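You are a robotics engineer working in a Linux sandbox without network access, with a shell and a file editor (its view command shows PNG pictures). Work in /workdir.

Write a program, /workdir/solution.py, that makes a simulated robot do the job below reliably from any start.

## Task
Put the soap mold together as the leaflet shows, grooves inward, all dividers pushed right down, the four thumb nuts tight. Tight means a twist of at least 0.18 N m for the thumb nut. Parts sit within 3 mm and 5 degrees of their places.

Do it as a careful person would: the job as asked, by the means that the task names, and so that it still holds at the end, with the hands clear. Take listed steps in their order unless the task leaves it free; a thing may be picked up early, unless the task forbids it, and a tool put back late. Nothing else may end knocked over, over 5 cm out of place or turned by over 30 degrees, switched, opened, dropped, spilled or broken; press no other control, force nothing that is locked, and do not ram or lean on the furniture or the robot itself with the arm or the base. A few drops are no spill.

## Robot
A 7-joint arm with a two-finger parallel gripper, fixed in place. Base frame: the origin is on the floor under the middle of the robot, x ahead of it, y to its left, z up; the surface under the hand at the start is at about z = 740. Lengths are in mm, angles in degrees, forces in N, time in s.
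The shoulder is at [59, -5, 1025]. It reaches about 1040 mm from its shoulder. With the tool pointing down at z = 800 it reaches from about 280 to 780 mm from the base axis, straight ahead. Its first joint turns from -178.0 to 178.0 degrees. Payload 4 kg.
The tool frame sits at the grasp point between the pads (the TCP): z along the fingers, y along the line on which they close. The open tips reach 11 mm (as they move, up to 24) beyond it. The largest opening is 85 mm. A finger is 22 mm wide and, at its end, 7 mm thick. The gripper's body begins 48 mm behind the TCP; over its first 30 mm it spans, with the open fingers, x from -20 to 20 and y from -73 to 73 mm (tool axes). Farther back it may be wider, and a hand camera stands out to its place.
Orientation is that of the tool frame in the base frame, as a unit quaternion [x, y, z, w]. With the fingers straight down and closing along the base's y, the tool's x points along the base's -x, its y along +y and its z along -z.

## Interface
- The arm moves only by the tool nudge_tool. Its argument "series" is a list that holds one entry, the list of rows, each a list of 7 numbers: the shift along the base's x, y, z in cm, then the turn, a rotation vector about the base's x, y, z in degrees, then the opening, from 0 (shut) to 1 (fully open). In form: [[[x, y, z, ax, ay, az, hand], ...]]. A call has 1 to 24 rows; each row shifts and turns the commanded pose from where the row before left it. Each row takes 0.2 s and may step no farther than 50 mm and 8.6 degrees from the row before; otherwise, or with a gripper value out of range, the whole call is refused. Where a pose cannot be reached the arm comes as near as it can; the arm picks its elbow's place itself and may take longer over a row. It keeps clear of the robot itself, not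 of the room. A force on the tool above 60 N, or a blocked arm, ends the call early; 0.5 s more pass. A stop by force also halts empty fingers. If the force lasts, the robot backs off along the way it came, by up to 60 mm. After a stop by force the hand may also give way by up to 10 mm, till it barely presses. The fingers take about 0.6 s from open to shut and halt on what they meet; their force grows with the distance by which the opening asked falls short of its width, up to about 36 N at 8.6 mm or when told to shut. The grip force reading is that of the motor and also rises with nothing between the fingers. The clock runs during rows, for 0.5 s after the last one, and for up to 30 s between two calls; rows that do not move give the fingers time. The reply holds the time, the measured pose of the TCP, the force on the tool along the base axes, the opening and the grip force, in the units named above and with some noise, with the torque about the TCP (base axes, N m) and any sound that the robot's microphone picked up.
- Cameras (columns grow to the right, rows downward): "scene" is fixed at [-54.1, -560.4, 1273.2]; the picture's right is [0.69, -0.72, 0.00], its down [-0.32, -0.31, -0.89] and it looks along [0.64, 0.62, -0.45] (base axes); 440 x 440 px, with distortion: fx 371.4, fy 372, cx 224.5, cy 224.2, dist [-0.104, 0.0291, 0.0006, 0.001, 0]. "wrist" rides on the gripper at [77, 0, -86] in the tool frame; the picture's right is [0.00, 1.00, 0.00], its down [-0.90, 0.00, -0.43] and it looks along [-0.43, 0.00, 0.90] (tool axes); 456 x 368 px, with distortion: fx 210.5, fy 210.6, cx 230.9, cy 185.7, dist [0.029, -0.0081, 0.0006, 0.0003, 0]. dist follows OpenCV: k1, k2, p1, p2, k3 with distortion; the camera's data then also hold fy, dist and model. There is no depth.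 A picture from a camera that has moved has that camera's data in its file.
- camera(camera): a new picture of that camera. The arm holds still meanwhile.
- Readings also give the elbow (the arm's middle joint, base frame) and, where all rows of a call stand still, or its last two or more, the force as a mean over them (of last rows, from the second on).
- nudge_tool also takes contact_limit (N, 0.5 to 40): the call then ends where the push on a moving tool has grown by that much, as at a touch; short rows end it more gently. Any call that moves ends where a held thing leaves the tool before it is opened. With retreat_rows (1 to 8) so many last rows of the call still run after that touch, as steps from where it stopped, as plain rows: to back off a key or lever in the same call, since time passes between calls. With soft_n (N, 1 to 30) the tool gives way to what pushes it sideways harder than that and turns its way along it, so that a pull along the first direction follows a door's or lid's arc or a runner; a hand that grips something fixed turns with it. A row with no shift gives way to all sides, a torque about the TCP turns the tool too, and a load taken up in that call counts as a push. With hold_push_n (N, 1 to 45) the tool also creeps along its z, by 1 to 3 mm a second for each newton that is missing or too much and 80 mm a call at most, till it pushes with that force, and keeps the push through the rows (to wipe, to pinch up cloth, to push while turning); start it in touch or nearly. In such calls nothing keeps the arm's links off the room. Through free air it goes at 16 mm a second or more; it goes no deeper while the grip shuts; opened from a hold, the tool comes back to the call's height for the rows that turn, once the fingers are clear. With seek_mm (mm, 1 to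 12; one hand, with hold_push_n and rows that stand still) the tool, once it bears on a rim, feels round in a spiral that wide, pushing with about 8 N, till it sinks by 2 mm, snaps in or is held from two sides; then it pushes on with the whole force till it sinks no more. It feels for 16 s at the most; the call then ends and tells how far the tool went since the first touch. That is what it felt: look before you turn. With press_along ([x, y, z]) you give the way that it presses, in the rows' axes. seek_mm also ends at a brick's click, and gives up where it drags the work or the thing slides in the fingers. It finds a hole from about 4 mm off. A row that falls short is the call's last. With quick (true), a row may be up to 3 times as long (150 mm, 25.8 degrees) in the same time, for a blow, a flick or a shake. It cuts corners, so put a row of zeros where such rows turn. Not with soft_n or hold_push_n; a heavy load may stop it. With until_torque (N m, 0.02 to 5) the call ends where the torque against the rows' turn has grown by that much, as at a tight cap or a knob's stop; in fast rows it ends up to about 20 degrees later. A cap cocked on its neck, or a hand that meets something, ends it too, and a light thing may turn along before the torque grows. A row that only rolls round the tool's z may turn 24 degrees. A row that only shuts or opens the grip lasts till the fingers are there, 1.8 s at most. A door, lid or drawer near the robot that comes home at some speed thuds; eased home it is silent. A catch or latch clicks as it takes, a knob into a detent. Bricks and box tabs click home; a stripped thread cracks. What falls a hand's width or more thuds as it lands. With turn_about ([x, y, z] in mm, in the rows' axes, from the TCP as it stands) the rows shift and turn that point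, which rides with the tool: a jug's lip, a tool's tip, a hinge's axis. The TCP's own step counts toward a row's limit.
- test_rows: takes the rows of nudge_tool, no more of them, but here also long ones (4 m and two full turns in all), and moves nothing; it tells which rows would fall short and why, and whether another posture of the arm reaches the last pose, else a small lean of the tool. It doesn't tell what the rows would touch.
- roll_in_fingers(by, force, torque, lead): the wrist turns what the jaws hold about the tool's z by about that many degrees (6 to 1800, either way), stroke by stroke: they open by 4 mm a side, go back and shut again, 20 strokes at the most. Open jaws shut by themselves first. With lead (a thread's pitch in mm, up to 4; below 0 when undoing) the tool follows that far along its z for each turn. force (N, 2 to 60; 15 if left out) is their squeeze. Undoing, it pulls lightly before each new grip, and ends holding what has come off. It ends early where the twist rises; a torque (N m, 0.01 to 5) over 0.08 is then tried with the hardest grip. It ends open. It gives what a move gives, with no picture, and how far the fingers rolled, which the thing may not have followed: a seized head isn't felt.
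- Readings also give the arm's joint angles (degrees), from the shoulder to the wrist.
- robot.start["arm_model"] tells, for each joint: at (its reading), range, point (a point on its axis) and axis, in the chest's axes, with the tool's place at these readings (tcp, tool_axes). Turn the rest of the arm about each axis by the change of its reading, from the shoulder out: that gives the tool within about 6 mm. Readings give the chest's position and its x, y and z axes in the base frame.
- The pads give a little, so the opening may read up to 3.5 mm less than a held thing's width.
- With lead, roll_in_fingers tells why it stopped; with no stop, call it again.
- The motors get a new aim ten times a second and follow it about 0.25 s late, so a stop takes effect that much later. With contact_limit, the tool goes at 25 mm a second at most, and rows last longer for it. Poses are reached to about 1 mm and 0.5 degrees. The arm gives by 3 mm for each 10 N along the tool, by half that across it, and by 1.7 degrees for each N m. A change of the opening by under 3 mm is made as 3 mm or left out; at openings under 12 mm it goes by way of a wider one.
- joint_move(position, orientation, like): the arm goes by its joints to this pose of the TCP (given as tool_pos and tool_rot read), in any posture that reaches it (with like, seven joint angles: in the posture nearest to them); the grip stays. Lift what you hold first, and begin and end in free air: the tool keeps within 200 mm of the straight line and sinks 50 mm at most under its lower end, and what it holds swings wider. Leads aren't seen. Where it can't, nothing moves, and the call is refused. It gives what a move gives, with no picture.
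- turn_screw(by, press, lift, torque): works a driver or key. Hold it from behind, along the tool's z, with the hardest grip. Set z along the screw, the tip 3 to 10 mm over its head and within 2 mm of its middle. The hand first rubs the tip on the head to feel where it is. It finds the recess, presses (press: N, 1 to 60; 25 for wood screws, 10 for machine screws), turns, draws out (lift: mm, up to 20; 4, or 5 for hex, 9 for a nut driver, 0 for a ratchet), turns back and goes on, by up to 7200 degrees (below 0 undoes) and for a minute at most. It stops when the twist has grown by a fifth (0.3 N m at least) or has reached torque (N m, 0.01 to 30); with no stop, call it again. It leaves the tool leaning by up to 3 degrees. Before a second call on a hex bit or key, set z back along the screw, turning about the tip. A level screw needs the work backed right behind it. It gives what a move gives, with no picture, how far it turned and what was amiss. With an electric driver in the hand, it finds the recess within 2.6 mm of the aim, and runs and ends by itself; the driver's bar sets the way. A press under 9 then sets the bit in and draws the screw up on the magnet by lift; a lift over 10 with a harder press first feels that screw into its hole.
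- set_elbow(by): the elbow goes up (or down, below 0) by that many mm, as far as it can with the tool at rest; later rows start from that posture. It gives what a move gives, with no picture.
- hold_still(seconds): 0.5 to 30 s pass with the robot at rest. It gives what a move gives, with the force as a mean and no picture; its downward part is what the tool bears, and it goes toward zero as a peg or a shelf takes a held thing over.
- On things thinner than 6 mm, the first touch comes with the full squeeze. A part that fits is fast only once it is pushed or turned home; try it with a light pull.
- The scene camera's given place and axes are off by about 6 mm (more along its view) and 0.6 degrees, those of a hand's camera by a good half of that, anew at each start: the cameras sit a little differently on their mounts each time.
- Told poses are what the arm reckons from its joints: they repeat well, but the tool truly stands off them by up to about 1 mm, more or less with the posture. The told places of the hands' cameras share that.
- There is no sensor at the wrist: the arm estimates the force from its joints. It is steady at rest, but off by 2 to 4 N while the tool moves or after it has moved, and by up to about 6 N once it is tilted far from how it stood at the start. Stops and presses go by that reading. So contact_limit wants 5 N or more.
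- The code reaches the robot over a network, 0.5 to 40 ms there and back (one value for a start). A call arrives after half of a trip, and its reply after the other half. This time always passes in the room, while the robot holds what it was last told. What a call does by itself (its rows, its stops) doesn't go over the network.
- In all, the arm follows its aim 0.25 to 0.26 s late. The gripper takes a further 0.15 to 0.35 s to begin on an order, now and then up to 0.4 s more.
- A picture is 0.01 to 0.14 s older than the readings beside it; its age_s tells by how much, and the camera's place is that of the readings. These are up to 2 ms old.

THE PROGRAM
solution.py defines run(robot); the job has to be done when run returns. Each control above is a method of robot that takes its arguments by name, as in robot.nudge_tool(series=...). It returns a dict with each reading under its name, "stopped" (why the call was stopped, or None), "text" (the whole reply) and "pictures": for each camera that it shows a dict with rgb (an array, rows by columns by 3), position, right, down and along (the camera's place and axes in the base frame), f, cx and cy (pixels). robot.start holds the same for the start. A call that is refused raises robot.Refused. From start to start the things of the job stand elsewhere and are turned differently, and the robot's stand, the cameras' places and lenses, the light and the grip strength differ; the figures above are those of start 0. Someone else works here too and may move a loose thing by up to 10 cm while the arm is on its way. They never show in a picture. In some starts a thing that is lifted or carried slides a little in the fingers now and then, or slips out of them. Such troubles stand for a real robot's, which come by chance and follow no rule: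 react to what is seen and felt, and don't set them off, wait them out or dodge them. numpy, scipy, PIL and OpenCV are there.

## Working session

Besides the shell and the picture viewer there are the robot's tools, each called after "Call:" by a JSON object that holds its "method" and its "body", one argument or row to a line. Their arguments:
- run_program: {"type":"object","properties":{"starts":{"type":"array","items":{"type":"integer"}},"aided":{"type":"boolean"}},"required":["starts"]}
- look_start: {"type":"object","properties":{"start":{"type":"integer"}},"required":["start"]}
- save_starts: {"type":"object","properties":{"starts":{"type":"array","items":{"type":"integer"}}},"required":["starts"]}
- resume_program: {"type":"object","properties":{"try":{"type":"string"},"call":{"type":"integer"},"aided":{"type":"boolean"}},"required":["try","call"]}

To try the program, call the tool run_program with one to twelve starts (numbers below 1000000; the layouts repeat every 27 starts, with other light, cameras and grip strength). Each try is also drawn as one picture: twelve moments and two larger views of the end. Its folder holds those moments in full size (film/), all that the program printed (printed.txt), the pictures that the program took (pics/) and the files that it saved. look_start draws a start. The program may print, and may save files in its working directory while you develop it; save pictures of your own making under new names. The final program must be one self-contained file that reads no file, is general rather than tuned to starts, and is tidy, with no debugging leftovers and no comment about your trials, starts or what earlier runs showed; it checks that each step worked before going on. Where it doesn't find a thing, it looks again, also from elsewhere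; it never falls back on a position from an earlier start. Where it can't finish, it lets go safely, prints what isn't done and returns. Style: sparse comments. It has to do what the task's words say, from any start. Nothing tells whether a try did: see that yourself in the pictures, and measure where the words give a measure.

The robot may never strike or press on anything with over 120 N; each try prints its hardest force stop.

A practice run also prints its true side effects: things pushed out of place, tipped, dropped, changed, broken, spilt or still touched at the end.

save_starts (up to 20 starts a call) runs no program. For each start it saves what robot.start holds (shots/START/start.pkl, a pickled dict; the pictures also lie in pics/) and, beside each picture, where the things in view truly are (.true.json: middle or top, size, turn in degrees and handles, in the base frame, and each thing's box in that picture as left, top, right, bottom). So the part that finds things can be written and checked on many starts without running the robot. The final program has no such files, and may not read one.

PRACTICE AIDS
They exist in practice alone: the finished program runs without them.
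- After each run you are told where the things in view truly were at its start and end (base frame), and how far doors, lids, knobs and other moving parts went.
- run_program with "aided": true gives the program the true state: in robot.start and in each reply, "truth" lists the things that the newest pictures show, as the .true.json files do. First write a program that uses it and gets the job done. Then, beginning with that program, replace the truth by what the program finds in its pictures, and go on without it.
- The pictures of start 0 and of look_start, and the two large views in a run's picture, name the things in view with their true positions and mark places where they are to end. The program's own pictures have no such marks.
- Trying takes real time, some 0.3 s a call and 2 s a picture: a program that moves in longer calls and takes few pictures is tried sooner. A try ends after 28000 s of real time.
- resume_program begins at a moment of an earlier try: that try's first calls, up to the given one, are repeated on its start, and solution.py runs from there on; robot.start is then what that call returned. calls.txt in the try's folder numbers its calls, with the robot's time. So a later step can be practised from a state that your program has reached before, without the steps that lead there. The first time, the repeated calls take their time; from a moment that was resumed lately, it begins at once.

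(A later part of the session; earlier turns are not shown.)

```bash
cd /workdir; cat src/30_search.py src/40_arm.py src/45_grasp.py
```

```text
# ---------------------------------------------------------------- searching

CELL = 2.0
WORK_AREA = (280.0, -600.0, 960.0, 800.0)
# log(green / red), log(blue / green), least and greatest brightness
COLOURS = {BASE: (-0.02, -0.04, 150, 999), SIDE: (-0.41, -0.53, 45, 170), END: (-0.41, -0.53, 45, 170),
           LONG: (-0.03, -0.07, 110, 999), CROSS: (0.16, 0.06, 70, 999), BATTEN: (-0.29, -0.27, 25, 190),
           NUT: (-0.02, -0.04, 0, 115)}


def likeness(rgb, shape):
    warm, yellow, darkest, lightest = COLOURS[shape]
    r, g, b = cv2.split(cv2.log(rgb + 4))
    light = rgb.mean(2)
    return (np.exp(-((g - r - warm) / 0.16) ** 2 - ((b - g - yellow) / 0.18) ** 2)
            * np.clip(np.minimum(light - darkest, lightest - light) / 20 + 1, 0, 1))


class Plan:
    """The views laid into one level plane: where they agree on edges and on a part's colour."""

    def __init__(self, views, shape, z, area):
        self.corner = np.array(area[:2])
        x, y = np.meshgrid(*[np.arange(a, b, 4 * CELL) + 2 * CELL for a, b in zip(area, area[2:])], indexing='ij')
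        grid, size = np.stack([x, y, 0 * x + z], -1), (4 * x.shape[1], 4 * x.shape[0])
        total, count = np.zeros((3, *size[::-1]), np.float32), 1e-3
        for view in views:
            uv, seen = view.project(grid)
            seen[seen] = ~view.hidden(grid[seen], [])
            if not seen.any():
                continue
            seen = cv2.resize(seen.astype(np.float32), size) > 0.9
            rgb = cv2.remap(view.soft, cv2.resize(uv.astype(np.float32), size), None, cv2.INTER_LINEAR)
            gx, gy = (cv2.Sobel(cv2.log(rgb + 12), -1, *d, scale=1 / 8) for d in ((0, 1), (1, 0)))
            xx, yy, xy = (cv2.GaussianBlur(cv2.transform(m, np.ones((1, 3))), (3, 3), 0)
                          for m in (gx * gx, gy * gy, gx * gy))
            total += np.array([(yy - xx) / (xx + yy + 0.004), -2 * xy / (xx + yy + 0.004), likeness(rgb, shape)]) * seen
            count = count + seen.astype(np.float32)
        self.margin = int((shape.length / 2 + 30) / CELL)
        self.cos, self.sin, self.colour = np.pad(total / count, [(0, 0)] + [(self.margin,) * 2] * 2)
        self.size = total.shape[1:]

    def mean(self, layer, offsets):
        """For each cell, the mean of the layer at these offsets from it."""
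        out = np.zeros(self.size, np.float32)
        for i, j in np.round(np.asarray(offsets) / CELL).astype(int) + self.margin:
            out += layer[i:i + self.size[0], j:j + self.size[1]]
        return out / len(offsets)

    def peaks(self, score, count, least, apart):
        for _ in range(count):
            cell = np.unravel_index(score.argmax(), score.shape)
            if score[cell] < least:
                return
            yield cell, self.corner + (np.array(cell) + 0.5) * CELL
            cv2.circle(score, (int(cell[1]), int(cell[0])), int(apart / CELL), 0, -1)

    def rectangles(self, length, width, count):
        """Middles and headings of the best matches to a rectangle."""
        along, across = np.linspace(-0.5, 0.5, 10) * (length - 8), np.array([-0.3, 0.3]) * width
        flanks = [(u, s * width / 2) for u in along for s in (-1, 1)]
        tips = [(s * length / 2, v) for v in across for s in (-1, 1)]
        beyond = [(s * (length / 2 + 10), v) for v in across for s in (-1, 1)]
        face = [(u, across[i % 2] * (width > 8)) for i, u in enumerate(along)]
        best, yaws = np.zeros(self.size, np.float32), np.zeros(self.size, np.float32)
        for yaw in np.linspace(0, 180, int(length / 3), endpoint=False):
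            R, a = turn(Z * yaw)[:2, :2].T, np.radians(2 * yaw)
            edge = self.cos * np.float32(np.cos(a)) + self.sin * np.float32(np.sin(a))
            score = (np.maximum(self.mean(edge, flanks @ R) - 0.15 * self.mean(edge, tips @ R), 0)
                     * (self.mean(self.colour, face @ R) - 0.15 * self.mean(self.colour, beyond @ R)))
            yaws[score > best] = yaw
            best = np.maximum(best, score)
        return [(*xy, yaws[cell]) for cell, xy in self.peaks(best, count, 0.12, 24)]

    def discs(self, radius, count):
        ring = np.c_[np.cos(np.arange(12) * np.pi / 6), np.sin(np.arange(12) * np.pi / 6)]
        inside = self.mean(self.colour, np.r_[ring[::2] * 0.4 * radius, ring * 0.7 * radius])
        score = inside - 1.2 * self.mean(self.colour, ring * (radius + 12))
        return [(*xy, 0.0) for _, xy in self.peaks(score, count, 0.2, 1.7 * radius)]


HALF_TURN = flat(0, 0, 0, 180)
# rough height of the top of a loose part, and how loosely it may lie (mm and degrees)
RESTING = {SIDE: (792.0, (6, 6, 5, 2, 2, 3)), END: (793.0, (6, 6, 4, 1.5, 1.5, 3)),
           LONG: (794.0, (6, 3, 2, 1, 1, 3)), CROSS: (794.0, (6, 3, 2, 1, 1, 3)),
           BATTEN: (755.0, (8, 8, 6, 12, 4, 4)), NUT: (760.0, (5, 5, 6, 20, 20, 0))}


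def around(point, reach):
    return (point[0] - reach, point[1] - reach, point[0] + reach, point[1] + reach)


def middle(part):
    return apply(part.T, (0, 0, part.shape.height / 2))


def gap(points, part):
    """Distances of these points from the part's bulk."""
    local, boxes = apply(inv(part.T), points)[..., None, :], part.shape.boxes
    return np.linalg.norm(np.maximum(np.maximum(boxes[:, 0] - local, local - boxes[:, 1]), 0), axis=-1).min(-1)


def overlap(a, b):
    spine = np.linspace((-0.45, 0, 0.5), (0.45, 0, 0.5), 15) * (a.shape.length, 0, a.shape.height)
    return (gap(apply(a.T, spine), b) < 0.25 * a.shape.width + 1).sum() > 1


def refine(part, views, scene, slack=None):
    """Fits a loose part, trying the ways round that a rough search can't tell apart."""
    shape, starts = part.shape, [part.T]
    if shape in (SIDE, END):
        starts.append(part.T @ HALF_TURN)
    if shape is NUT:
        centre = np.r_[middle(part)[:2], BOARD_Z + 3]
        starts += [pose(centre, turn(Z * way) @ turn(Y * tilt)) @ flat(0, 0, -NUT_H / 2)
                   for tilt, count in ((30, 4), (-65, 2), (90, 2)) for way in np.arange(count) * 90]
    tries = []
    for T in starts:
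        tries.append(Part(shape, T))
        fit(views, tries[-1:], RESTING[shape][1] if slack is None else slack, scene, (4, 2.5, 1.5, 1.5), FIXED)
        if shape is NUT and tries[0].support > 0.7:
            break
    best = max(tries, key=lambda p: p.support)
    if best.T[2, 2] < 0 and shape is NUT:
        best.T = best.T @ pose((0, 0, NUT_H), turn(X * 180))
    return best


def find(shape, views, area, scene, count):
    """The likeliest loose parts of this shape in the area, the best first. Nothing in scene is found."""
    z = RESTING[shape][0]
    plan = Plan(views, shape, z, area)
    guesses = plan.discs(NUT_R, count + 4) if shape is NUT else plan.rectangles(shape.length, shape.width, count + 3)
    found = []
    for rank, (x, y, yaw) in enumerate(guesses):
        part = Part(shape, flat(x, y, z - shape.height, yaw))
        if not any(overlap(part, p) for p in scene):
            part = refine(part, views, scene + [p for p in found if not overlap(part, p)])
            part.merit = part.support - 0.02 * rank
            log('    cand', describe(part))  #DBG
            if part.support > 0.4 and part.seen > 25 and not any(overlap(part, p) for p in scene):
                rivals = [p for p in found if overlap(part, p)]
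                if all(part.merit > p.merit for p in rivals):
                    found = [p for p in found if p not in rivals] + [part]
    return sorted(found, key=lambda p: -p.merit)[:count]


def merged(parts):
    """One rigid part, in the frame of the first, for parts that stand square to it."""
    whole = Shape('mold', 300.0, 204.0, STUD_TOP)
    for part in parts:
        T, s = inv(parts[0].T) @ part.T, part.shape
        whole.add(apply(T, s.points), s.tangents @ T[:3, :3].T, '')
        whole.barrels += [(*apply(T, (x, y, 0))[:2], r, z0 + T[2, 3], z1 + T[2, 3]) for x, y, r, z0, z1 in s.barrels]
        boxes = np.sort(apply(T, s.boxes), axis=1)
        whole.boxes = np.r_[whole.boxes, boxes + [[0.3], [-0.3]]]
    return Part(whole, parts[0].T)

# ---------------------------------------------------------------- arm

DOWN = np.diag([1.0, -1.0, -1.0])
SHOULDER = np.array([60.0, 0.0, 1025.0])
UPPER_ARM, FOREARM, WRIST_TO_TCP = 420.8, 314.3, 309.5
FULL_OPENING = 85.0
ROW_UNITS = np.array([10, 10, 10, 1, 1, 1])


class Trouble(Exception):
    """A step did not work."""


def aim(p, side=0.0, lean=0.0):
    """A hand pose pointing down with its camera toward heading `side`, leaning toward the camera."""
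    return pose(p, turn(Z * side) @ turn(-Y * lean) @ DOWN)


def wrist_of(T):
    return T[:3, 3] - WRIST_TO_TCP * T[:3, 2] - SHOULDER


def lean_and_roll(T):
    """The hand's lean as a rotation vector, and its roll measured from the arm's own heading."""
    axis = np.cross(-Z, T[:3, 2])
    lean = unit(axis) * np.degrees(np.arctan2(norm(axis), -T[2, 2]))
    return lean, wrap(heading(turn(-lean) @ T[:3, 0]) - heading(wrist_of(T)))


def reachable(T, stretch=726.0):
    w = wrist_of(T)
    return 255 < norm(w) < stretch and norm(w[:2]) > 150 and abs(lean_and_roll(T)[1]) < 160


def elbow_up(T):
    """Joint angles near those that reach T with the elbow on top."""
    w = wrist_of(T)
    d = min(norm(w), UPPER_ARM + FOREARM - 1)
    bend = 180 - np.degrees(np.arccos((UPPER_ARM ** 2 + FOREARM ** 2 - d * d) / (2 * UPPER_ARM * FOREARM)))
    raise_ = np.degrees(np.arccos((UPPER_ARM ** 2 + d * d - FOREARM ** 2) / (2 * UPPER_ARM * d)))
    upper = 90 - np.degrees(np.arcsin(w[2] / norm(w))) - raise_
    lean, roll = lean_and_roll(T)
    return [float(a) for a in (heading(w), upper, 0, bend, 0, 180 - upper - bend - norm(lean), roll)]


def difference(A, B):
    return np.r_[B[:3, 3] - A[:3, 3], rotvec(B[:3, :3] @ A[:3, :3].T)]


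def between(A, B, step, angle=8.0):
    """Poses from A to B, easing in and out; the wrist never rolls through its stop."""
    (lean_a, roll_a), (lean_b, roll_b) = lean_and_roll(A), lean_and_roll(B)
    side_a, side_b = roll_a + heading(wrist_of(A)), roll_b + heading(wrist_of(B))
    size = max(norm(B[:3, 3] - A[:3, 3]) / step, (norm(lean_b - lean_a) + abs(side_b - side_a)) / angle)
    count = max(1, int(np.ceil(size)))
    paces = np.r_[0.5, np.ones(count - 1), 0.5] if count > 1 else np.ones(1)
    return [pose(A[:3, 3] + s * (B[:3, 3] - A[:3, 3]),
                 turn(lean_a + s * (lean_b - lean_a)) @ turn(Z * (side_a + s * (side_b - side_a))) @ DOWN)
            for s in np.cumsum(paces) / paces.sum()]


class Arm:
    def __init__(self, robot):
        self.robot, self.reading = robot, robot.start
        self.asked = FULL_OPENING
        self.aimed = self.T
        picture = robot.start['pictures']['wrist']
        u, _, vt = np.linalg.svd(np.array([picture[k] for k in ('right', 'down', 'along')], float).T)
        self.mount = inv(self.T) @ pose(picture['position'], u @ vt)

    @property
    def T(self):
        return pose(self.reading['tool_pos'], Rotation.from_quat(self.reading['tool_rot']).as_matrix())

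    @property
    def opening(self):
        return self.reading['grip_width']

    @property
    def force(self):
        return np.array(self.reading['contact_force'])

    def look(self):
        return View(self.robot.camera(camera='wrist')['pictures']['wrist'], self.T, self.opening, self.mount)

    def follow(self, path, **options):
        """Runs through these poses, one a row; tells why the arm was stopped, if it was."""
        for i in range(0, len(path), 24):
            rows = []
            for T in path[i:i + 24]:
                row = np.round(difference(self.aimed, T) / ROW_UNITS, 2)
                self.aimed = pose(self.aimed[:3, 3] + 10 * row[:3], turn(row[3:]) @ self.aimed[:3, :3])
                rows.append([float(v) for v in (*row, self.asked / FULL_OPENING)])
            self.reading = self.robot.nudge_tool(series=[rows], **options)
            if self.reading['stopped']:
                self.aimed = self.T
                return self.reading['stopped']
        return None

    def move(self, *goals, step=45.0, **options):
        path = [self.aimed]
        for goal in goals:
            path += between(path[-1], goal, step)
        return self.follow(path[1:], **options)

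    def slide(self, by, step=45.0, **options):
        return self.move(shifted(self.aimed, by), step=step, **options)

    def grip(self, opening):
        self.asked = float(np.clip(opening, 0, FULL_OPENING))
        self.follow([self.aimed])

    def unfold(self, T):
        """Goes to T by the joints, into the posture with the elbow on top."""
        self.reading = self.robot.joint_move(
            position=[float(v) for v in T[:3, 3]], like=elbow_up(T),
            orientation=[float(v) for v in Rotation.from_matrix(T[:3, :3]).as_quat()])
        self.aimed = self.T if self.reading['stopped'] else T



# ---------------------------------------------------------------- grasps and viewpoints

FINGER_HALF_WIDTH = 11.0
TRAVEL_Z = 900.0


def hand_bulk(opening):
    s, y, tip = Shape('hand', 0, 0, 0), opening / 2, tip_length(opening) - 1
    for side in (-1, 1):
        s.box(-11, 11, *sorted((side * y, side * (y + 7.5))), -50, tip)
        s.box(-11, 11, *sorted((side * y, side * (y + 16))), -50, tip - 16)
        s.box(-20, 20, *sorted((side * y, side * max(52, y + 31))), -80, tip - 38)
    s.box(-20, 20, -52, 52, -80, -48)
    s.box(-46, 46, -46, 46, -200, -78)
    s.box(46, 98, -30, 30, -125, -70)
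    return s


def clearance(hand, opening, parts):
    """How near the hand comes to the table, the board and these parts (the board comes first)."""
    bulk = Part(hand_bulk(opening), hand)
    corners = apply(hand, [(b[i, 0], b[j, 1], b[1, 2]) for b in bulk.shape.boxes for i in (0, 1) for j in (0, 1)])
    near = [p for p in parts if gap(hand[:3, 3], p) < 130]
    return min([corners[:, 2].min() - TABLE_Z] + [gap(corners, p).min() for p in near]
               + [gap(apply(p.T, p.shape.points), bulk).min() for p in near])


def grasp(shape, offset, side, lean, depth, width=None):
    """The hand's pose in the part's frame, with the lowest fingertip corner `depth` under its top."""
    a, tip = np.radians(lean), tip_length(shape.width if width is None else width) - 1
    z = shape.height - depth + tip * np.cos(a) + FINGER_HALF_WIDTH * abs(np.sin(a))
    back = np.tan(a) * (z - shape.height + depth / 2)
    return flat(0, 0, 0, side) @ aim((offset - back, 0, z), 0, lean)


def raised(T, z):
    """T lifted to z, and drawn toward the robot as far as the arm's reach demands."""
    T = shifted(T, Z * max(0.0, z - T[2, 3]))
    while norm(wrist_of(T)) > 724:
        T = shifted(T, -5 * unit(wrist_of(T) * [1, 1, 0]))
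    return T


def vantage(point, eye_z, mount, leans=(25, 35, 15, 45, 5, 55, -5)):
    """A hand pose from which the camera, at height eye_z, sees the point clear of the fingers."""
    side = 0.6 * heading(point)
    for lean in leans:
        eye = np.r_[point[:2], eye_z] - (eye_z - point[2]) * np.tan(np.radians(lean - 14)) * (turn(Z * side) @ X)
        T = aim((0, 0, 0), side, lean)
        T = shifted(T, eye - T[:3, :3] @ mount[:3, 3])
        if reachable(T):
            return T
    if norm(point[:2]) > 500:
        return raised(aim(np.r_[point[:2], eye_z - 110], side, max(leans)), 0)
    return aim(np.r_[360 * unit(point[:2]), eye_z - 90], side)
```

```bash
cd /workdir; cat src/50_job.py; cat dev/dbg.py
```

```text
# ---------------------------------------------------------------- the job

class Seat:
    """Where a part belongs on the base, and how high over that its two tips start to enter."""

    def __init__(self, shape, x, y, z, yaw, rim, tip, lead=0.0):
        self.shape, self.T, self.rim, self.tip, self.lead = shape, flat(x, y, z, yaw), rim, tip, lead
        self.part = None


def seats():
    top = BASE_H + WALL_H
    return ([Seat(SIDE, 0, s * STUD_Y, BASE_H, 90 + 90 * s, STUD_TOP - BASE_H, STUD_X) for s in (-1, 1)]
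            + [Seat(END, s * END_X, 0, BASE_H, 90 * s, WALL_H, END.length / 2, 1.2) for s in (-1, 1)]
            + [Seat(LONG, 0, s * LONG_Y, BASE_H, 0, WALL_H, LONG.length / 2, 1.0) for s in (1, -1)]
            + [Seat(CROSS, s * CROSS_X, 0, BASE_H, 90, WALL_H, CROSS.length / 2, 0.5) for s in (0, -1, 1)]
            + [Seat(BATTEN, s * STUD_X, 0, top, 90, STUD_TOP - top, STUD_Y) for s in (-1, 1)]
            + [Seat(NUT, x, y, top + BATTEN_H, 0, NUT_H, 0) for x, y in (STUDS[i] for i in (0, 3, 1, 2))])


RACK_SLOTS = {END: (-355, -310), LONG: (200, 238), CROSS: (276, 314, 352)}
# offsets (along the part, away from the blocked tip; across it) that are tried in turn
FEELERS = [(0, 0), (0.3, 0.7), (0.3, -0.7), (0.9, 0), (0.9, 1.4), (0.9, -1.4), (1.6, 0.5), (1.6, -0.5),
           (-1.2, 0), (1.0, 2.1), (1.0, -2.1), (-1.2, 1.2), (-1.2, -1.2), (2.5, 0), (-2.2, 0)]


class Job:
    def __init__(self, robot):
        self.arm, self.seats = Arm(robot), seats()
        self.board = self.base = self.held = self.grip = None
        self.loose, self.views, self.surveys = [], [], 0

    @property
    def placed(self):
        return [s.part for s in self.seats if s.part]

    @property
    def scene(self):
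        return [self.base] + self.placed + self.loose

    # ------------------------------------------------------------ moving and looking

    def go(self, T, z=TRAVEL_Z):
        """To T, over everything on the table."""
        here = self.arm.aimed
        near = norm((T - here)[:2, 3]) < 15 and norm(difference(here, T)[3:]) < 8
        path = [] if near else [raised(A, z) for A in (here, T) if A[2, 3] < z - 1]
        if self.arm.move(*path, T):
            raise Trouble('the arm was stopped on its way')

    def look_at(self, point, eye_z=1000.0):
        if self.held:
            self.go(vantage(point, eye_z + 70, self.arm.mount, (10, 0)))
        else:
            self.arm.asked = FULL_OPENING
            self.go(vantage(point, eye_z, self.arm.mount))
        return self.look()

    def look(self):
        view = self.arm.look()
        if self.held:
            self.held.T = view.hand @ self.grip
            view.carried = [Part(self.held.shape, self.held.T)]
        keep_view(view)  #DBG
        return view

    def find_base(self):
        """Finds the base and corrects the camera's mount on it."""
        arm = self.arm
        arm.unfold(aim((500, 80, 1020), 0, 25))
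        views = [self.look()]
        for y in (None, -150, 330):
            if y is not None:
                views.append(self.look_at(np.array([650, y, BOARD_Z]), 1120))
            bases = []
            for x, y, yaw in Plan(views, BASE, BOARD_Z + BASE_H, WORK_AREA).rectangles(*LINER, 3):
                bases.append(Part(BASE, flat(x, y, BOARD_Z, yaw - 180)))
                fit(views, bases[-1:], (10, 10, 6, 0.5, 0.5, 5), view_error=FIXED)
                log('    cand', describe(bases[-1]))  #DBG
            self.base = max(bases, key=lambda p: p.support, default=None)
            if self.base and self.base.support > 0.5:
                break
        else:
            raise Trouble('the base is not in sight')
        centre = self.base.T[:3, 3] * [1, 1, 0]
        self.base.T = flat(*centre[:2], BOARD_Z, yaw_of(self.base.T))
        for offset, side, lean in (((-30, -50, 895), 100, 0), ((-100, 0, 900), 0, 30), ((-30, 50, 895), -100, 0),
                                   ((-40, 0, 885), 0, 0)):
            self.go(raised(aim(centre + offset, side, lean), 0), 880)
            views.append(self.look())
        before = arm.mount.copy()  #DBG
        fit(views, [self.base], (20, 20, 0.2, 0.05, 0.05, 10), reaches=(10, 7, 4, 3, 2, 1.5, 1.5),
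            mount_error=(4, 4, 4, 0.5, 0.5, 0.5))
        log('base', describe(self.base), 'mount', untwist(inv(before) @ arm.mount))  #DBG
        if self.base.support < 0.55:
            raise Trouble('the base could not be measured')
        self.base.T = flat(*self.base.T[:3, 3], yaw_of(self.base.T))
        self.views = views

    def survey(self):
        """Looks over the whole table, each time from other places, for the parts that are still loose."""
        anchor = self.board.T if self.board else flat(*apply(self.base.T, (0, -35, 0))[:2], TABLE_Z, -90)
        dx, dy = ((0, 0), (45, 60), (-45, -50), (0, 120))[self.surveys % 4]
        views = self.views if not self.surveys else []
        self.surveys += 1
        for x, y in ((215, 0), (390, 30), (110, -135), (-110, -135), (-235, -40), (-400, 30), (-260, 70)):
            views.append(self.look_at(apply(anchor, (x + dx, y + dy, 30)), 1040))
        self.loose = []
        for shape in (SIDE, END, LONG, CROSS, BATTEN, NUT):
            count = sum(s.shape is shape and not s.part for s in self.seats)
            if count:
                self.loose += find(shape, views, WORK_AREA, self.scene, count)
        for p in self.loose:  #DBG
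            log('  loose', describe(p))  #DBG
        self.board = self.board or self.board_under_racks()

    def board_under_racks(self):
        racked = [p for p in self.loose if p.shape in RACK_SLOTS]
        if not racked:
            return None
        boards = [flat(*p.T[:2, 3], TABLE_Z, wrap(2 * yaw_of(p.T)) / 2 - 90) @ flat(-slot, 0, 0)
                  for p in racked for slot in RACK_SLOTS[p.shape]]

        def misfit(T):
            return sum(min(20, *(norm(apply(T, (x, 0, 0))[:2] - p.T[:2, 3]) for x in RACK_SLOTS[p.shape]))
                       for p in racked)
        return Part(BOARD, min(boards, key=misfit))

    def shift_mold(self, T):
        change = flat(*T[:3, 3], yaw_of(T)) @ inv(self.base.T)
        for part in [self.base] + self.placed:
            part.T = change @ part.T

    def track_mold(self, views, reaches=(4, 2.5, 1.5, 1.5), start=None):
        """Corrects the mold's pose as a whole; tells whether the views bear it out."""
        mold = merged([self.base] + self.placed)
        if start is not None:
            mold.T = start
        fit(views, [mold], (5, 5, 0.5, 0.05, 0.05, 2), self.loose, reaches, VIEW_ERROR * (len(views) > 1))
        log('  track', describe(mold), 'moved', untwist(inv(self.base.T) @ mold.T))  #DBG
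        if mold.support > 0.5:
            self.shift_mold(mold.T)
        return mold.support > 0.5

    def search_mold(self, views):
        """Finds the mold anew, by its liner or by the top of a side."""
        area, starts = around(self.base.T[:2, 3], 240), []
        if self.seats[0].part:
            for x, y, yaw in Plan(views, SIDE, BOARD_Z + BASE_H + WALL_H, area).rectangles(SIDE.length, SIDE.width, 4):
                starts += [flat(x, y, BOARD_Z, yaw - 180) @ flat(0, s * STUD_Y, 0) for s in (-1, 1)]
        for x, y, yaw in Plan(views, BASE, BOARD_Z + BASE_H, area).rectangles(*LINER, 2):
            starts.append(flat(x, y, BOARD_Z, yaw - 180))
        molds = []
        for T in starts:
            molds.append(Part(merged([self.base] + self.placed).shape, T))
            fit(views, molds[-1:], (10, 10, 0.5, 0.05, 0.05, 4), reaches=(6, 4, 2.5, 1.5), view_error=FIXED)
            log('    cand', describe(molds[-1]))  #DBG
        return bool(molds) and self.track_mold(views, start=max(molds, key=lambda p: p.support).T)

    def check_mold(self):
        """Measures the mold and each part in it."""
        for spread, eye_z in ((60, 1000), (130, 1060), (30, 1120)):
            views = [self.look_at(apply(self.base.T, (x, -10, 60)), eye_z)
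                     for x in sorted((-spread, spread), key=lambda x: norm(
                         apply(self.base.T, (x, 0, 0)) - self.arm.aimed[:3, 3]))]
            if self.track_mold(views):
                break
            if self.search_mold(views):
                views = [self.look_at(apply(self.base.T, (x, -10, 60))) for x in (-60, 60)]
                if self.track_mold(views):
                    break
        else:
            raise Trouble('the mold is not in sight')
        fit(views, [self.base] + self.placed, [(1, 1, 0.1, 0, 0, 0.3)] + [(1.5, 1, 1, 0.7, 0.4, 0.5)] * len(self.placed),
            self.loose, (2.5, 2, 1.5, 1.5))
        for seat in self.seats:  #DBG
            if seat.part:  #DBG
                log('   rel %-14s' % seat.shape.name, self.offset(seat), 'sup %.2f/%d' % (seat.part.support, seat.part.seen))  #DBG

    def offset(self, seat):
        x = untwist(inv(self.base.T @ seat.T) @ seat.part.T)
        return x if abs(x[5]) < 90 else untwist(inv(self.base.T @ seat.T) @ seat.part.T @ HALF_TURN)

    def inspect(self, part):
        """Measures a loose part from close by; it may have been moved."""
        self.loose.remove(part)
        along, across = part.T[:3, 0] * [1, 1, 0] * 0.15 * part.shape.length, part.T[:3, 1] * [1, 1, 0] * 35
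        if part.shape is NUT:
            along, across = X * 15, Y * 50
        points = sorted((middle(part) + s * (along + across) for s in (-1, 1)),
                        key=lambda p: norm(p - self.arm.aimed[:3, 3]))
        views = [self.look_at(p, 985) for p in points]
        near = refine(part, views, self.scene)
        log('  near', describe(near))  #DBG
        if near.support < 0.75:
            others = [p for p in find(part.shape, views, around(middle(part), 130), self.scene, 1)
                      if p.support > near.support + 0.05]
            near = others[0] if others else near
        if near.support < 0.5 or any(overlap(near, p) for p in self.scene):
            raise Trouble(f'the {part.shape.name} is not where it was')
        self.loose.append(near)
        if norm(middle(near) - middle(part)) > 40:
            return self.inspect(near)
        self.level(near, views)
        return near, views

    def level(self, part, views):
        """Measures a part that stands squarely on the board or the table with that known."""
        floor = BOARD_Z if part.T[2, 3] > (BOARD_Z + TABLE_Z) / 2 else TABLE_Z
        steep = {NUT: 7, BATTEN: 1.5}.get(part.shape, 2)
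        part.square = tilt_of(part.T) < steep and abs(part.T[2, 3] - floor) < 3
        if part.square:
            part.T = flat(*middle(part)[:2], floor, yaw_of(part.T))
        fit(views, [part], self.slack(part), self.scene, (2.5, 1.5, 1.5))
        log('  level', describe(part), part.square)  #DBG

    @staticmethod
    def slack(part):
        return (4, 4, 0.3, 0.05, 0.05, 2 * (part.shape is not NUT)) if part.square else RESTING[part.shape][1]

    # ------------------------------------------------------------ picking

    def obstacles(self, but=None):
        return [p for p in [self.board] + self.scene if p and p is not but]

    def plan_grasp(self, part, goals):
        """The best grasp of this part that also serves at one of the goals: grasp, opening, goal."""
        shape, options = part.shape, []
        offsets = {SIDE: (35, 0, -35), BATTEN: (0, -30, 30, -60, 60)}.get(shape, (0,))
        depths = (8.5, 7, 5.5, 4) if shape is BATTEN else (26, 20)
        leans = (0, 10, 20, -10) if shape is CROSS else (0, 10, 20, 30, 40, 50, -10, -20)
        for side, lean, offset, depth, goal in product((0, 180), leans, offsets, depths, goals):
            G = grasp(shape, offset, side, lean, depth)
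            ends = [part.T @ G, goal @ G]
            if all(reachable(shifted(T, Z * z)) for T in ends for z in (0, 45)) and reachable(shifted(ends[1], Z * 80)):
                cost = (abs(lean) * (1 if lean > 0 else 2) + 0.3 * abs(offset - offsets[0]) + 8 * (depths[0] - depth)
                        + sum(0.1 * abs(lean_and_roll(T)[1]) + max(0, norm(wrist_of(T)) - 705) for T in ends))
                options.append((cost, G, goal))
        for _, G, goal in sorted(options, key=lambda o: o[0]):
            for opening in (shape.width + 16, shape.width + 9):
                if clearance(part.T @ G, opening, self.obstacles(part)) > 0.7:
                    return G, opening, goal
        return None

    def pick(self, part, views, G, opening):
        arm, shape = self.arm, part.shape
        arm.asked = max(opening, 50)
        self.go(shifted(part.T @ G, Z * 45))
        view, again = self.look(), Part(shape, part.T)
        fit([view], [again], (2, 2, 0.5, 0.2, 0.2, 0.5), [p for p in self.scene if p is not part], (4, 2.5, 1.5), FIXED)
        log('  above', describe(again))  #DBG
        if again.support < 0.5:
            raise Trouble(f'the {shape.name} is not where it was')
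        fit(views + [view], [part], self.slack(part), self.scene, (3, 2, 1.5))
        part.T = arm.T @ inv(view.hand) @ part.T
        log('  found', describe(part))  #DBG
        arm.grip(opening)
        goal = part.T @ G
        if arm.move(shifted(goal, Z * 36), goal, step=12, contact_limit=12):
            raise Trouble(f'the fingers met something beside the {shape.name}')
        rep(arm, '  at grasp', goal)  #DBG
        arm.grip(0)
        rep(arm, '  gripped', goal)  #DBG
        if abs(arm.opening - shape.width + 1) > 3.2:
            raise Trouble(f'the fingers missed the {shape.name}')
        x = untwist(G @ inv(arm.T) @ part.T) * (1, 0, 1, 0, 1, 0) if shape is not NUT else None
        self.loose.remove(part)
        self.held, self.grip = part, inv(G) @ twist(x) if shape is not NUT else inv(arm.T) @ part.T
        self.measure_grip(self.look(), (0.4, 1, 0.2, 0.05, 0.1, 0.5 * (shape is not NUT)), adopt=True)
        arm.slide(Z * 45, step=15)

    def measure_grip(self, view, slack, adopt=False):
        """How the held part has shifted in the fingers."""
        part = Part(self.held.shape, view.hand @ self.grip)
        carried, view.carried = view.carried, []
        fit([view], [part], slack, reaches=(2.5, 1.5, 1.5) if adopt else (6, 4, 2.5, 1.5, 1.5), view_error=FIXED)
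        view.carried = carried
        shift = untwist(inv(view.hand @ self.grip) @ part.T)
        log('  grip', 'adopt' if adopt else 'loose', shift, 'sup %.2f/%d' % (part.support, part.seen))  #DBG
        if adopt:
            self.grip = inv(view.hand) @ part.T
        return shift, part.support

    def release(self, rise=50):
        arm, part = self.arm, self.held
        arm.slide(Z * max(0.0, arm.T[2, 3] - arm.aimed[2, 3] - 1))
        part.T = arm.T @ self.grip
        arm.grip(arm.opening + 12)
        self.held = self.grip = None
        arm.move(raised(arm.aimed, arm.aimed[2, 3] + rise), step=20)
        return part

    # ------------------------------------------------------------ seating

    def aim_of(self, seat, like):
        """The seat's pose, taken from the parts that it engages, and turned the way of `like`."""
        T = self.base.T @ seat.T
        holders = {END: (SIDE, [(s * END_X, 5, 0) for s in (-1, 1)]), LONG: (END, [(s * LONG_Y, 1.5, 0) for s in (-1, 1)]),
                   CROSS: (LONG, [(s * CROSS_X, 0, 0) for s in (-1, 0, 1)])}
        if seat.shape in holders:
            shape, marks = holders[seat.shape]
            a, b = (min(apply(p.T, np.add(marks, Z * 0.8 * WALL_H)), key=lambda w: norm(w - T[:3, 3]))
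                    for p in self.placed if p.shape is shape)
            skew = wrap(2 * (heading(b - a) - yaw_of(T))) / 2
            T = flat(*(a + b)[:2] / 2, T[2, 3], yaw_of(T) + skew * (0.3 if seat.shape is CROSS else 1))
        if seat.shape is SIDE:
            T = T @ flat(0, -0.3, 0)
        return T if T[:3, 0] @ like[:3, 0] > 0 else T @ HALF_TURN

    def hover(self, seat, goal, height):
        """Brings the held part over its seat and measures both; gives the seat's pose."""
        for _ in range(3):
            goal = self.aim_of(seat, goal)
            T = shifted(goal, Z * (seat.rim + height)) @ inv(self.grip)
            self.go(T, max(TRAVEL_Z, T[2, 3] - seat.rim - height - seat.T[2, 3] + STUD_TOP + 14))
            rep(self.arm, '  hover', T)  #DBG
            if self.arm.opening < self.held.shape.width - 3.5:
                raise Trouble(f'the {self.held.shape.name} slipped out of the fingers')
            view = self.look()
            self.measure_grip(view, (4, 1, 4, 0.1, 4, 0.5))
            if self.track_mold([view], (6, 4, 2.5, 1.5, 1.5)):
                return self.aim_of(seat, goal)
            self.check_mold()
        raise Trouble('the mold keeps moving')

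    def lags(self, tip):
        """How much higher than commanded the held part's two tips are."""
        tips = apply(self.grip, [(tip, 0, 0), (-tip, 0, 0)])
        return (apply(self.arm.T, tips) - apply(self.arm.aimed, tips))[:, 2]

    def insert(self, seat, goal):
        arm, tip = self.arm, seat.tip
        goal = self.aim_of(seat, goal)
        goal = self.hover(seat, goal, 12)

        def hand(along, across, heights):
            slope = np.degrees(np.array([0, heights[1] - heights[0], across[0] - across[1]]) / (2 * tip))
            return goal @ pose((along, np.mean(across), np.mean(heights)), turn(slope)) @ inv(self.grip)

        across, heights = np.zeros(2), np.full(2, seat.rim + 3.0)
        first = 0 if (goal @ inv(self.grip))[:3, 0] @ goal[:3, 0] > 0 else 1
        for i in (first, 1 - first):
            for back, aside in FEELERS:
                along, across[i] = (seat.lead + back) * (2 * i - 1), aside
                path = []
                for heights[i] in seat.rim + np.array([1.5, 1.5, -0.8, -3.2]):
                    path.append(hand(along, across, heights))
                arm.follow(path)
                lag = self.lags(tip)
                log('   tip', i, (back, aside), 'lag', lag, 'F', arm.force, 'lat', untwist(inv(arm.aimed @ self.grip) @ arm.T @ self.grip)[[0, 1, 5]])  #DBG
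                if lag[i] < 1.5:
                    break
            else:
                self.look()  #DBG
                raise Trouble(f'the {seat.shape.name} does not go in')
        for back, aside in FEELERS:
            level = (arm.T @ self.grip)[2, 3] - goal[2, 3]
            path = [hand(back, across + aside, (level + 2,) * 2)] * 2 if back or aside else []
            arm.follow(path + [hand(back, across + aside, (min(level, seat.rim - 3),) * 2)])
            stop = arm.move(hand(back, across + aside, (-4, -4)), step=3, contact_limit=9)
            level = (arm.T @ self.grip)[2, 3] - goal[2, 3]
            log('   sink', (back, aside), 'level %.1f' % level, 'lag', self.lags(tip), 'F', arm.force, stop or '', arm.reading.get('sound', ''))  #DBG
            if level < 1.5:
                break
        else:
            self.look()  #DBG
            raise Trouble(f'the {seat.shape.name} does not go down')
        arm.move(shifted(arm.T, -Z * 7), step=3)
        log('   press', 'level %.1f' % ((arm.T @ self.grip)[2, 3] - goal[2, 3]), 'lag', self.lags(tip), 'F', arm.force)  #DBG
        seat.part = self.release()
        seat.part.T = goal

    # ------------------------------------------------------------ making room and reach

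    def free_spot(self, near, keep_clear=()):
        """A level place on the board with room for a nut and the fingers."""
        spots = apply(self.board.T, [(x, y, BOARD_Z - TABLE_Z) for x in range(-410, 411, 10) for y in range(-140, 141, 10)])
        parts = self.obstacles() + list(keep_clear)
        room = np.min([gap(spots + Z * 12, p) if p is not self.board else
                       gap(spots + Z * 500, Part(BOARD, p.T)) for p in parts], axis=0)
        rails = Part(Shape('rails', 0, 0, 0), self.board.T)
        rails.shape.boxes = BOARD.boxes[1:]
        room = np.minimum(room, gap(spots + Z * 5, rails) + 10)
        cost = np.linalg.norm(spots - near, axis=1) + 40 * np.maximum(0, 48 - room)
        for spot in spots[np.argsort(cost)]:
            if all(reachable(aim(spot + Z * z), 700) for z in (25, 150)):
                return spot
        raise Trouble('there is no free place on the board')

    def plan_nut_grasp(self, nut):
        """A straight-down grasp of a nut: grasp and opening."""
        centre, options = middle(nut), []
        ways = (0, 180) if not nut.square else range(-90, 91, 15)
        way = yaw_of(self.board.T) + 90 if nut.square else heading(nut.T[:3, 2])
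        for turned, opening, lowest in product(ways, (42, 37), (0, 2, 4, 6)):
            floor = nut.T[2, 3] + 3.5 if nut.square else BOARD_Z - 1
            T = aim((*centre[:2], floor + lowest + tip_length(2 * NUT_R) - 1), way + turned)
            if reachable(T) and reachable(shifted(T, Z * 45)):
                options.append((0.1 * abs(lean_and_roll(T)[1] if not nut.square else turned) + 3 * lowest - opening, T, opening))
        for _, T, opening in sorted(options, key=lambda o: o[0]):
            if clearance(T, opening, self.obstacles(nut)) > 1.5:
                return inv(nut.T) @ T, opening
        raise Trouble('a nut cannot be reached')

    def set_aside(self, nut, views, keep_clear=()):
        """Lays a nut flat on a free place."""
        arm = self.arm
        G, opening = self.plan_nut_grasp(nut)
        self.pick(nut, views, G, opening)
        lean = 50 if tilt_of(nut.T) > 52 else 0
        spot = self.free_spot(nut.T[:3, 3] + X * 150 * (lean > 0), keep_clear)
        T = aim(spot, yaw_of(self.board.T) + 90, lean)
        lowest = min(apply(T @ self.grip, NUT.points)[:, 2].min(),
                     apply(T, [(x, 0, tip_length(arm.opening)) for x in (-11, 11)])[:, 2].min() - 1)
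        T = shifted(T, np.r_[(spot - apply(T @ self.grip, Z * NUT_H / 2))[:2], BOARD_Z + 0.7 - lowest])
        self.go(shifted(T, Z * 20))
        arm.move(T, step=8, contact_limit=8)
        rep(arm, '  set down', T)  #DBG
        self.release(30)
        nut.T = flat(*spot)
        self.loose.append(nut)

    def pull_needed(self):
        """How far the mold has to come toward the robot for the hand to stand upright over every stud."""
        for pull in range(0, 250, 2):
            hands = [aim(apply(self.base.T, (x, y - pull, STUD_TOP + 40))) for x, y in STUDS]
            if all(norm(wrist_of(T)) < (724 if pull == 0 else 719) for T in hands):
                return pull
        raise Trouble('the mold stands out of reach')

    def bring_near(self):
        pull, arm = self.pull_needed(), self.arm
        if not pull:
            return
        swept = Part(BASE, self.base.T @ flat(0, -pull, 0))
        log('pull', pull)  #DBG
        for _ in range(8):
            nuts = [p for p in self.loose if p.shape is NUT and gap(middle(p), swept) < NUT_R + 14]
            if not nuts:
                break
            self.set_aside(*self.inspect(nuts[0]), [swept])
        self.check_mold()
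        side = self.seats[0].part
        T = min((side.T @ grasp(SIDE, CROSS_X / 2, way, 0, 22) for way in (0, 180)), key=lambda T: abs(lean_and_roll(T)[1]))
        arm.asked = SIDE.width + 18
        self.go(shifted(T, Z * 40))
        if arm.move(T, step=12, contact_limit=12):
            raise Trouble('the fingers met something beside the near side')
        arm.grip(0)
        start = arm.T
        arm.slide(-self.base.T[:3, 1] * (pull + 1), step=6)
        rep(arm, '  pulled', arm.aimed)  #DBG
        self.shift_mold(shifted(self.base.T, (arm.T - start)[:3, 3] * [1, 1, 0]))
        arm.move(arm.T)
        arm.grip(SIDE.width + 18)
        arm.slide(Z * 50, step=20)
        self.check_mold()

    # ------------------------------------------------------------ steps

    def next_loose(self, seat):
        for _ in range(3):
            parts = [p for p in self.loose if p.shape is seat.shape]
            if parts and self.board:
                goal = self.base.T @ seat.T
                wrong_way = [(p.shape is END and p.T[:3, 0] @ goal[:3, 0] < 0) for p in parts]
                return min(zip(parts, wrong_way), key=lambda o: norm(o[0].T[:3, 3] - goal[:3, 3]) + 1000 * o[1])[0]
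            self.survey()
        raise Trouble(f'no {seat.shape.name} is in sight')

    def fill(self, seat):
        if self.seats[0].part:
            self.bring_near()
        part, views = self.inspect(self.next_loose(seat))
        if seat.shape is NUT:
            return self.fill_nut(seat, part, views)
        goal = self.base.T @ seat.T
        plan = self.plan_grasp(part, [goal] if seat.shape in (SIDE, END) else [goal, goal @ HALF_TURN])
        if not plan:
            raise Trouble(f'the {seat.shape.name} cannot be reached')
        G, opening, goal = plan
        log('  plan', untwist(G @ inv(aim((0, 0, 0)))), opening)  #DBG
        self.pick(part, views, G, opening)
        self.insert(seat, goal)
        self.check_mold()

    def fill_nut(self, seat, nut, views):
        arm = self.arm
        for _ in range(3):
            if nut.square:
                break
            self.set_aside(nut, views)
            nut, views = self.inspect(nut)
        G, opening = self.plan_nut_grasp(nut)
        self.pick(nut, views, G, opening)
        self.grip = inv(aim((0, 0, 0))) @ pose(apply(aim((0, 0, 0)), self.grip[:3, 3]))
        goal = self.hover(seat, flat(0, 0, 0, 0), 28)
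        goal = flat(*goal[:3, 3], heading(goal[:3, 3]))
        T = goal @ inv(self.grip)
        arm.move(shifted(T, Z * (NUT_H + 3)), step=10)
        rep(arm, '  over stud', arm.aimed)  #DBG
        log('  nut z', (arm.T @ self.grip)[2, 3] - goal[2, 3], 'call', arm.robot.calls)  #DBG
        for _ in range(4):
            arm.slide(-Z * 2, step=1)
            rep(arm, '  nut down', arm.aimed)  #DBG
        self.look()
        for _ in range(5):
            arm.reading = arm.robot.roll_in_fingers(by=1800, force=15, torque=0.3, lead=1)
            log('  roll', {k: v for k, v in arm.reading.items() if k not in ('text', 'truth', 'pictures', 'joint angles', 'elbow', 'chest position', 'chest axes')})  #DBG
            arm.aimed, arm.asked = arm.T, arm.opening
            self.look()
            if arm.reading['stopped']:
                break
        seat.part = self.release()
        seat.part.T = goal
        self.check_mold()
        raise Trouble('enough')

    def run(self):
        self.find_base()
        self.survey()
        for seat in self.seats:
            log('=== seat', self.seats.index(seat), seat.shape.name, 'call', self.arm.robot.calls)  #DBG
            self.fill(seat)


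def run(robot):
    robot = Spy(robot)  #DBG
    job = Job(robot)
    try:
        job.run()
    except Trouble as trouble:
        log('TROUBLE', trouble)  #DBG
        print(f'Not done: {trouble}.', sum(bool(s.part) for s in job.seats), 'cpu %d' % time.process_time())

import pickle,time
cv2.setNumThreads(1)
np.set_printoptions(precision=2,suppress=True,linewidth=250)
SPY=[None];LOGF=[None]
class Spy:
    def __init__(s,robot): s.r=robot;s.start=robot.start;s.calls=0;s.t=robot.start['time_s'];s.truth=robot.start.get('truth');s.n=0;s.Refused=robot.Refused;SPY[0]=s
    def __getattr__(s,k):
        f=getattr(s.r,k)
        def g(**kw):
            r=f(**kw);s.calls+=1;s.t=r.get('time_s',s.t)
            if k=='camera': s.truth=r.get('truth')
            if r.get('sound'): log('   SOUND',r['sound'])
            if r.get('stopped') and 'contact_limit' not in kw: log('   STOP',r['stopped'])
            return r
        return g
def log(*a):
    if SPY[0] is None:
        if LOGF[0]: print(*a)
        return
    if LOGF[0] is None: LOGF[0]=open('log.txt','w')
    print('%4d'%SPY[0].t,*a,file=LOGF[0],flush=True)
def keep_view(v):
    s=SPY[0];s.n+=1
    pickle.dump(dict(jpg=cv2.imencode('.png',v.rgb.astype(np.uint8))[1],hand=v.hand,mount=v.mount.copy(),focal=v.focal,centre=v.centre,dist=v.dist,gripper=v.gripper.boxes,carried=[(p.shape.name,p.T) for p in v.carried],truth=s.truth,call=s.calls),open('v%03d.pkl'%s.n,'wb'))
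    log('      view',s.n,'call',s.calls)
SH={'mold base':BASE,'grooved side':SIDE,'mold end':END,'long divider':LONG,'cross divider':CROSS,'clamp batten':BATTEN,'thumb nut':NUT}
def describe(p):
    R=turn(-Z*yaw_of(p.T))@p.T[:3,:3];s='%s %s yaw %.2f rp %s sup %.2f/%d'%(p.shape.name,np.round(p.T[:3,3],1),yaw_of(p.T),np.round(rotvec(R)[:2],1),p.support,p.seen)
    tr=[t for t in (SPY[0] and SPY[0].truth or []) if SH.get(t['name']) is p.shape or (t['name']=='mold base' and p.shape.name=='mold')]
    if tr:
        c=apply(p.T,(0,0,44 if p.shape.name in('mold','base') else p.shape.height/2));t=min(tr,key=lambda t:norm(c-t['centre']))
        s+=' | true d %s yaw %d tilt %d'%(np.round(c-t['centre'],1),t['yaw'],t['tilt'])
    return s
def show(p,tag=''): print(tag,describe(p))
def rep(a,tag,goal=None):
    r=a.reading
    e='' if goal is None else 'err %s %s'%(a.T[:3,3]-goal[:3,3],rotvec(a.T[:3,:3]@goal[:3,:3].T))
    log(tag,a.T[:3,3],e,'F',r['contact_force'],r['ft_torque'],'w',r['grip_width'],r['gripper_force'],r['stopped'] or '')
def truth_parts(tr):
    out=[]
    for t in tr:
        if t['name'] in SH:
            s=SH[t['name']];c=t['centre']
            out.append(Part(s,flat(c[0],c[1],t['foot_top_z'][0] if t['tilt']==0 else c[2]-s.height/2,t['yaw']+(90 if s is BATTEN else 0))))
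    return out
```

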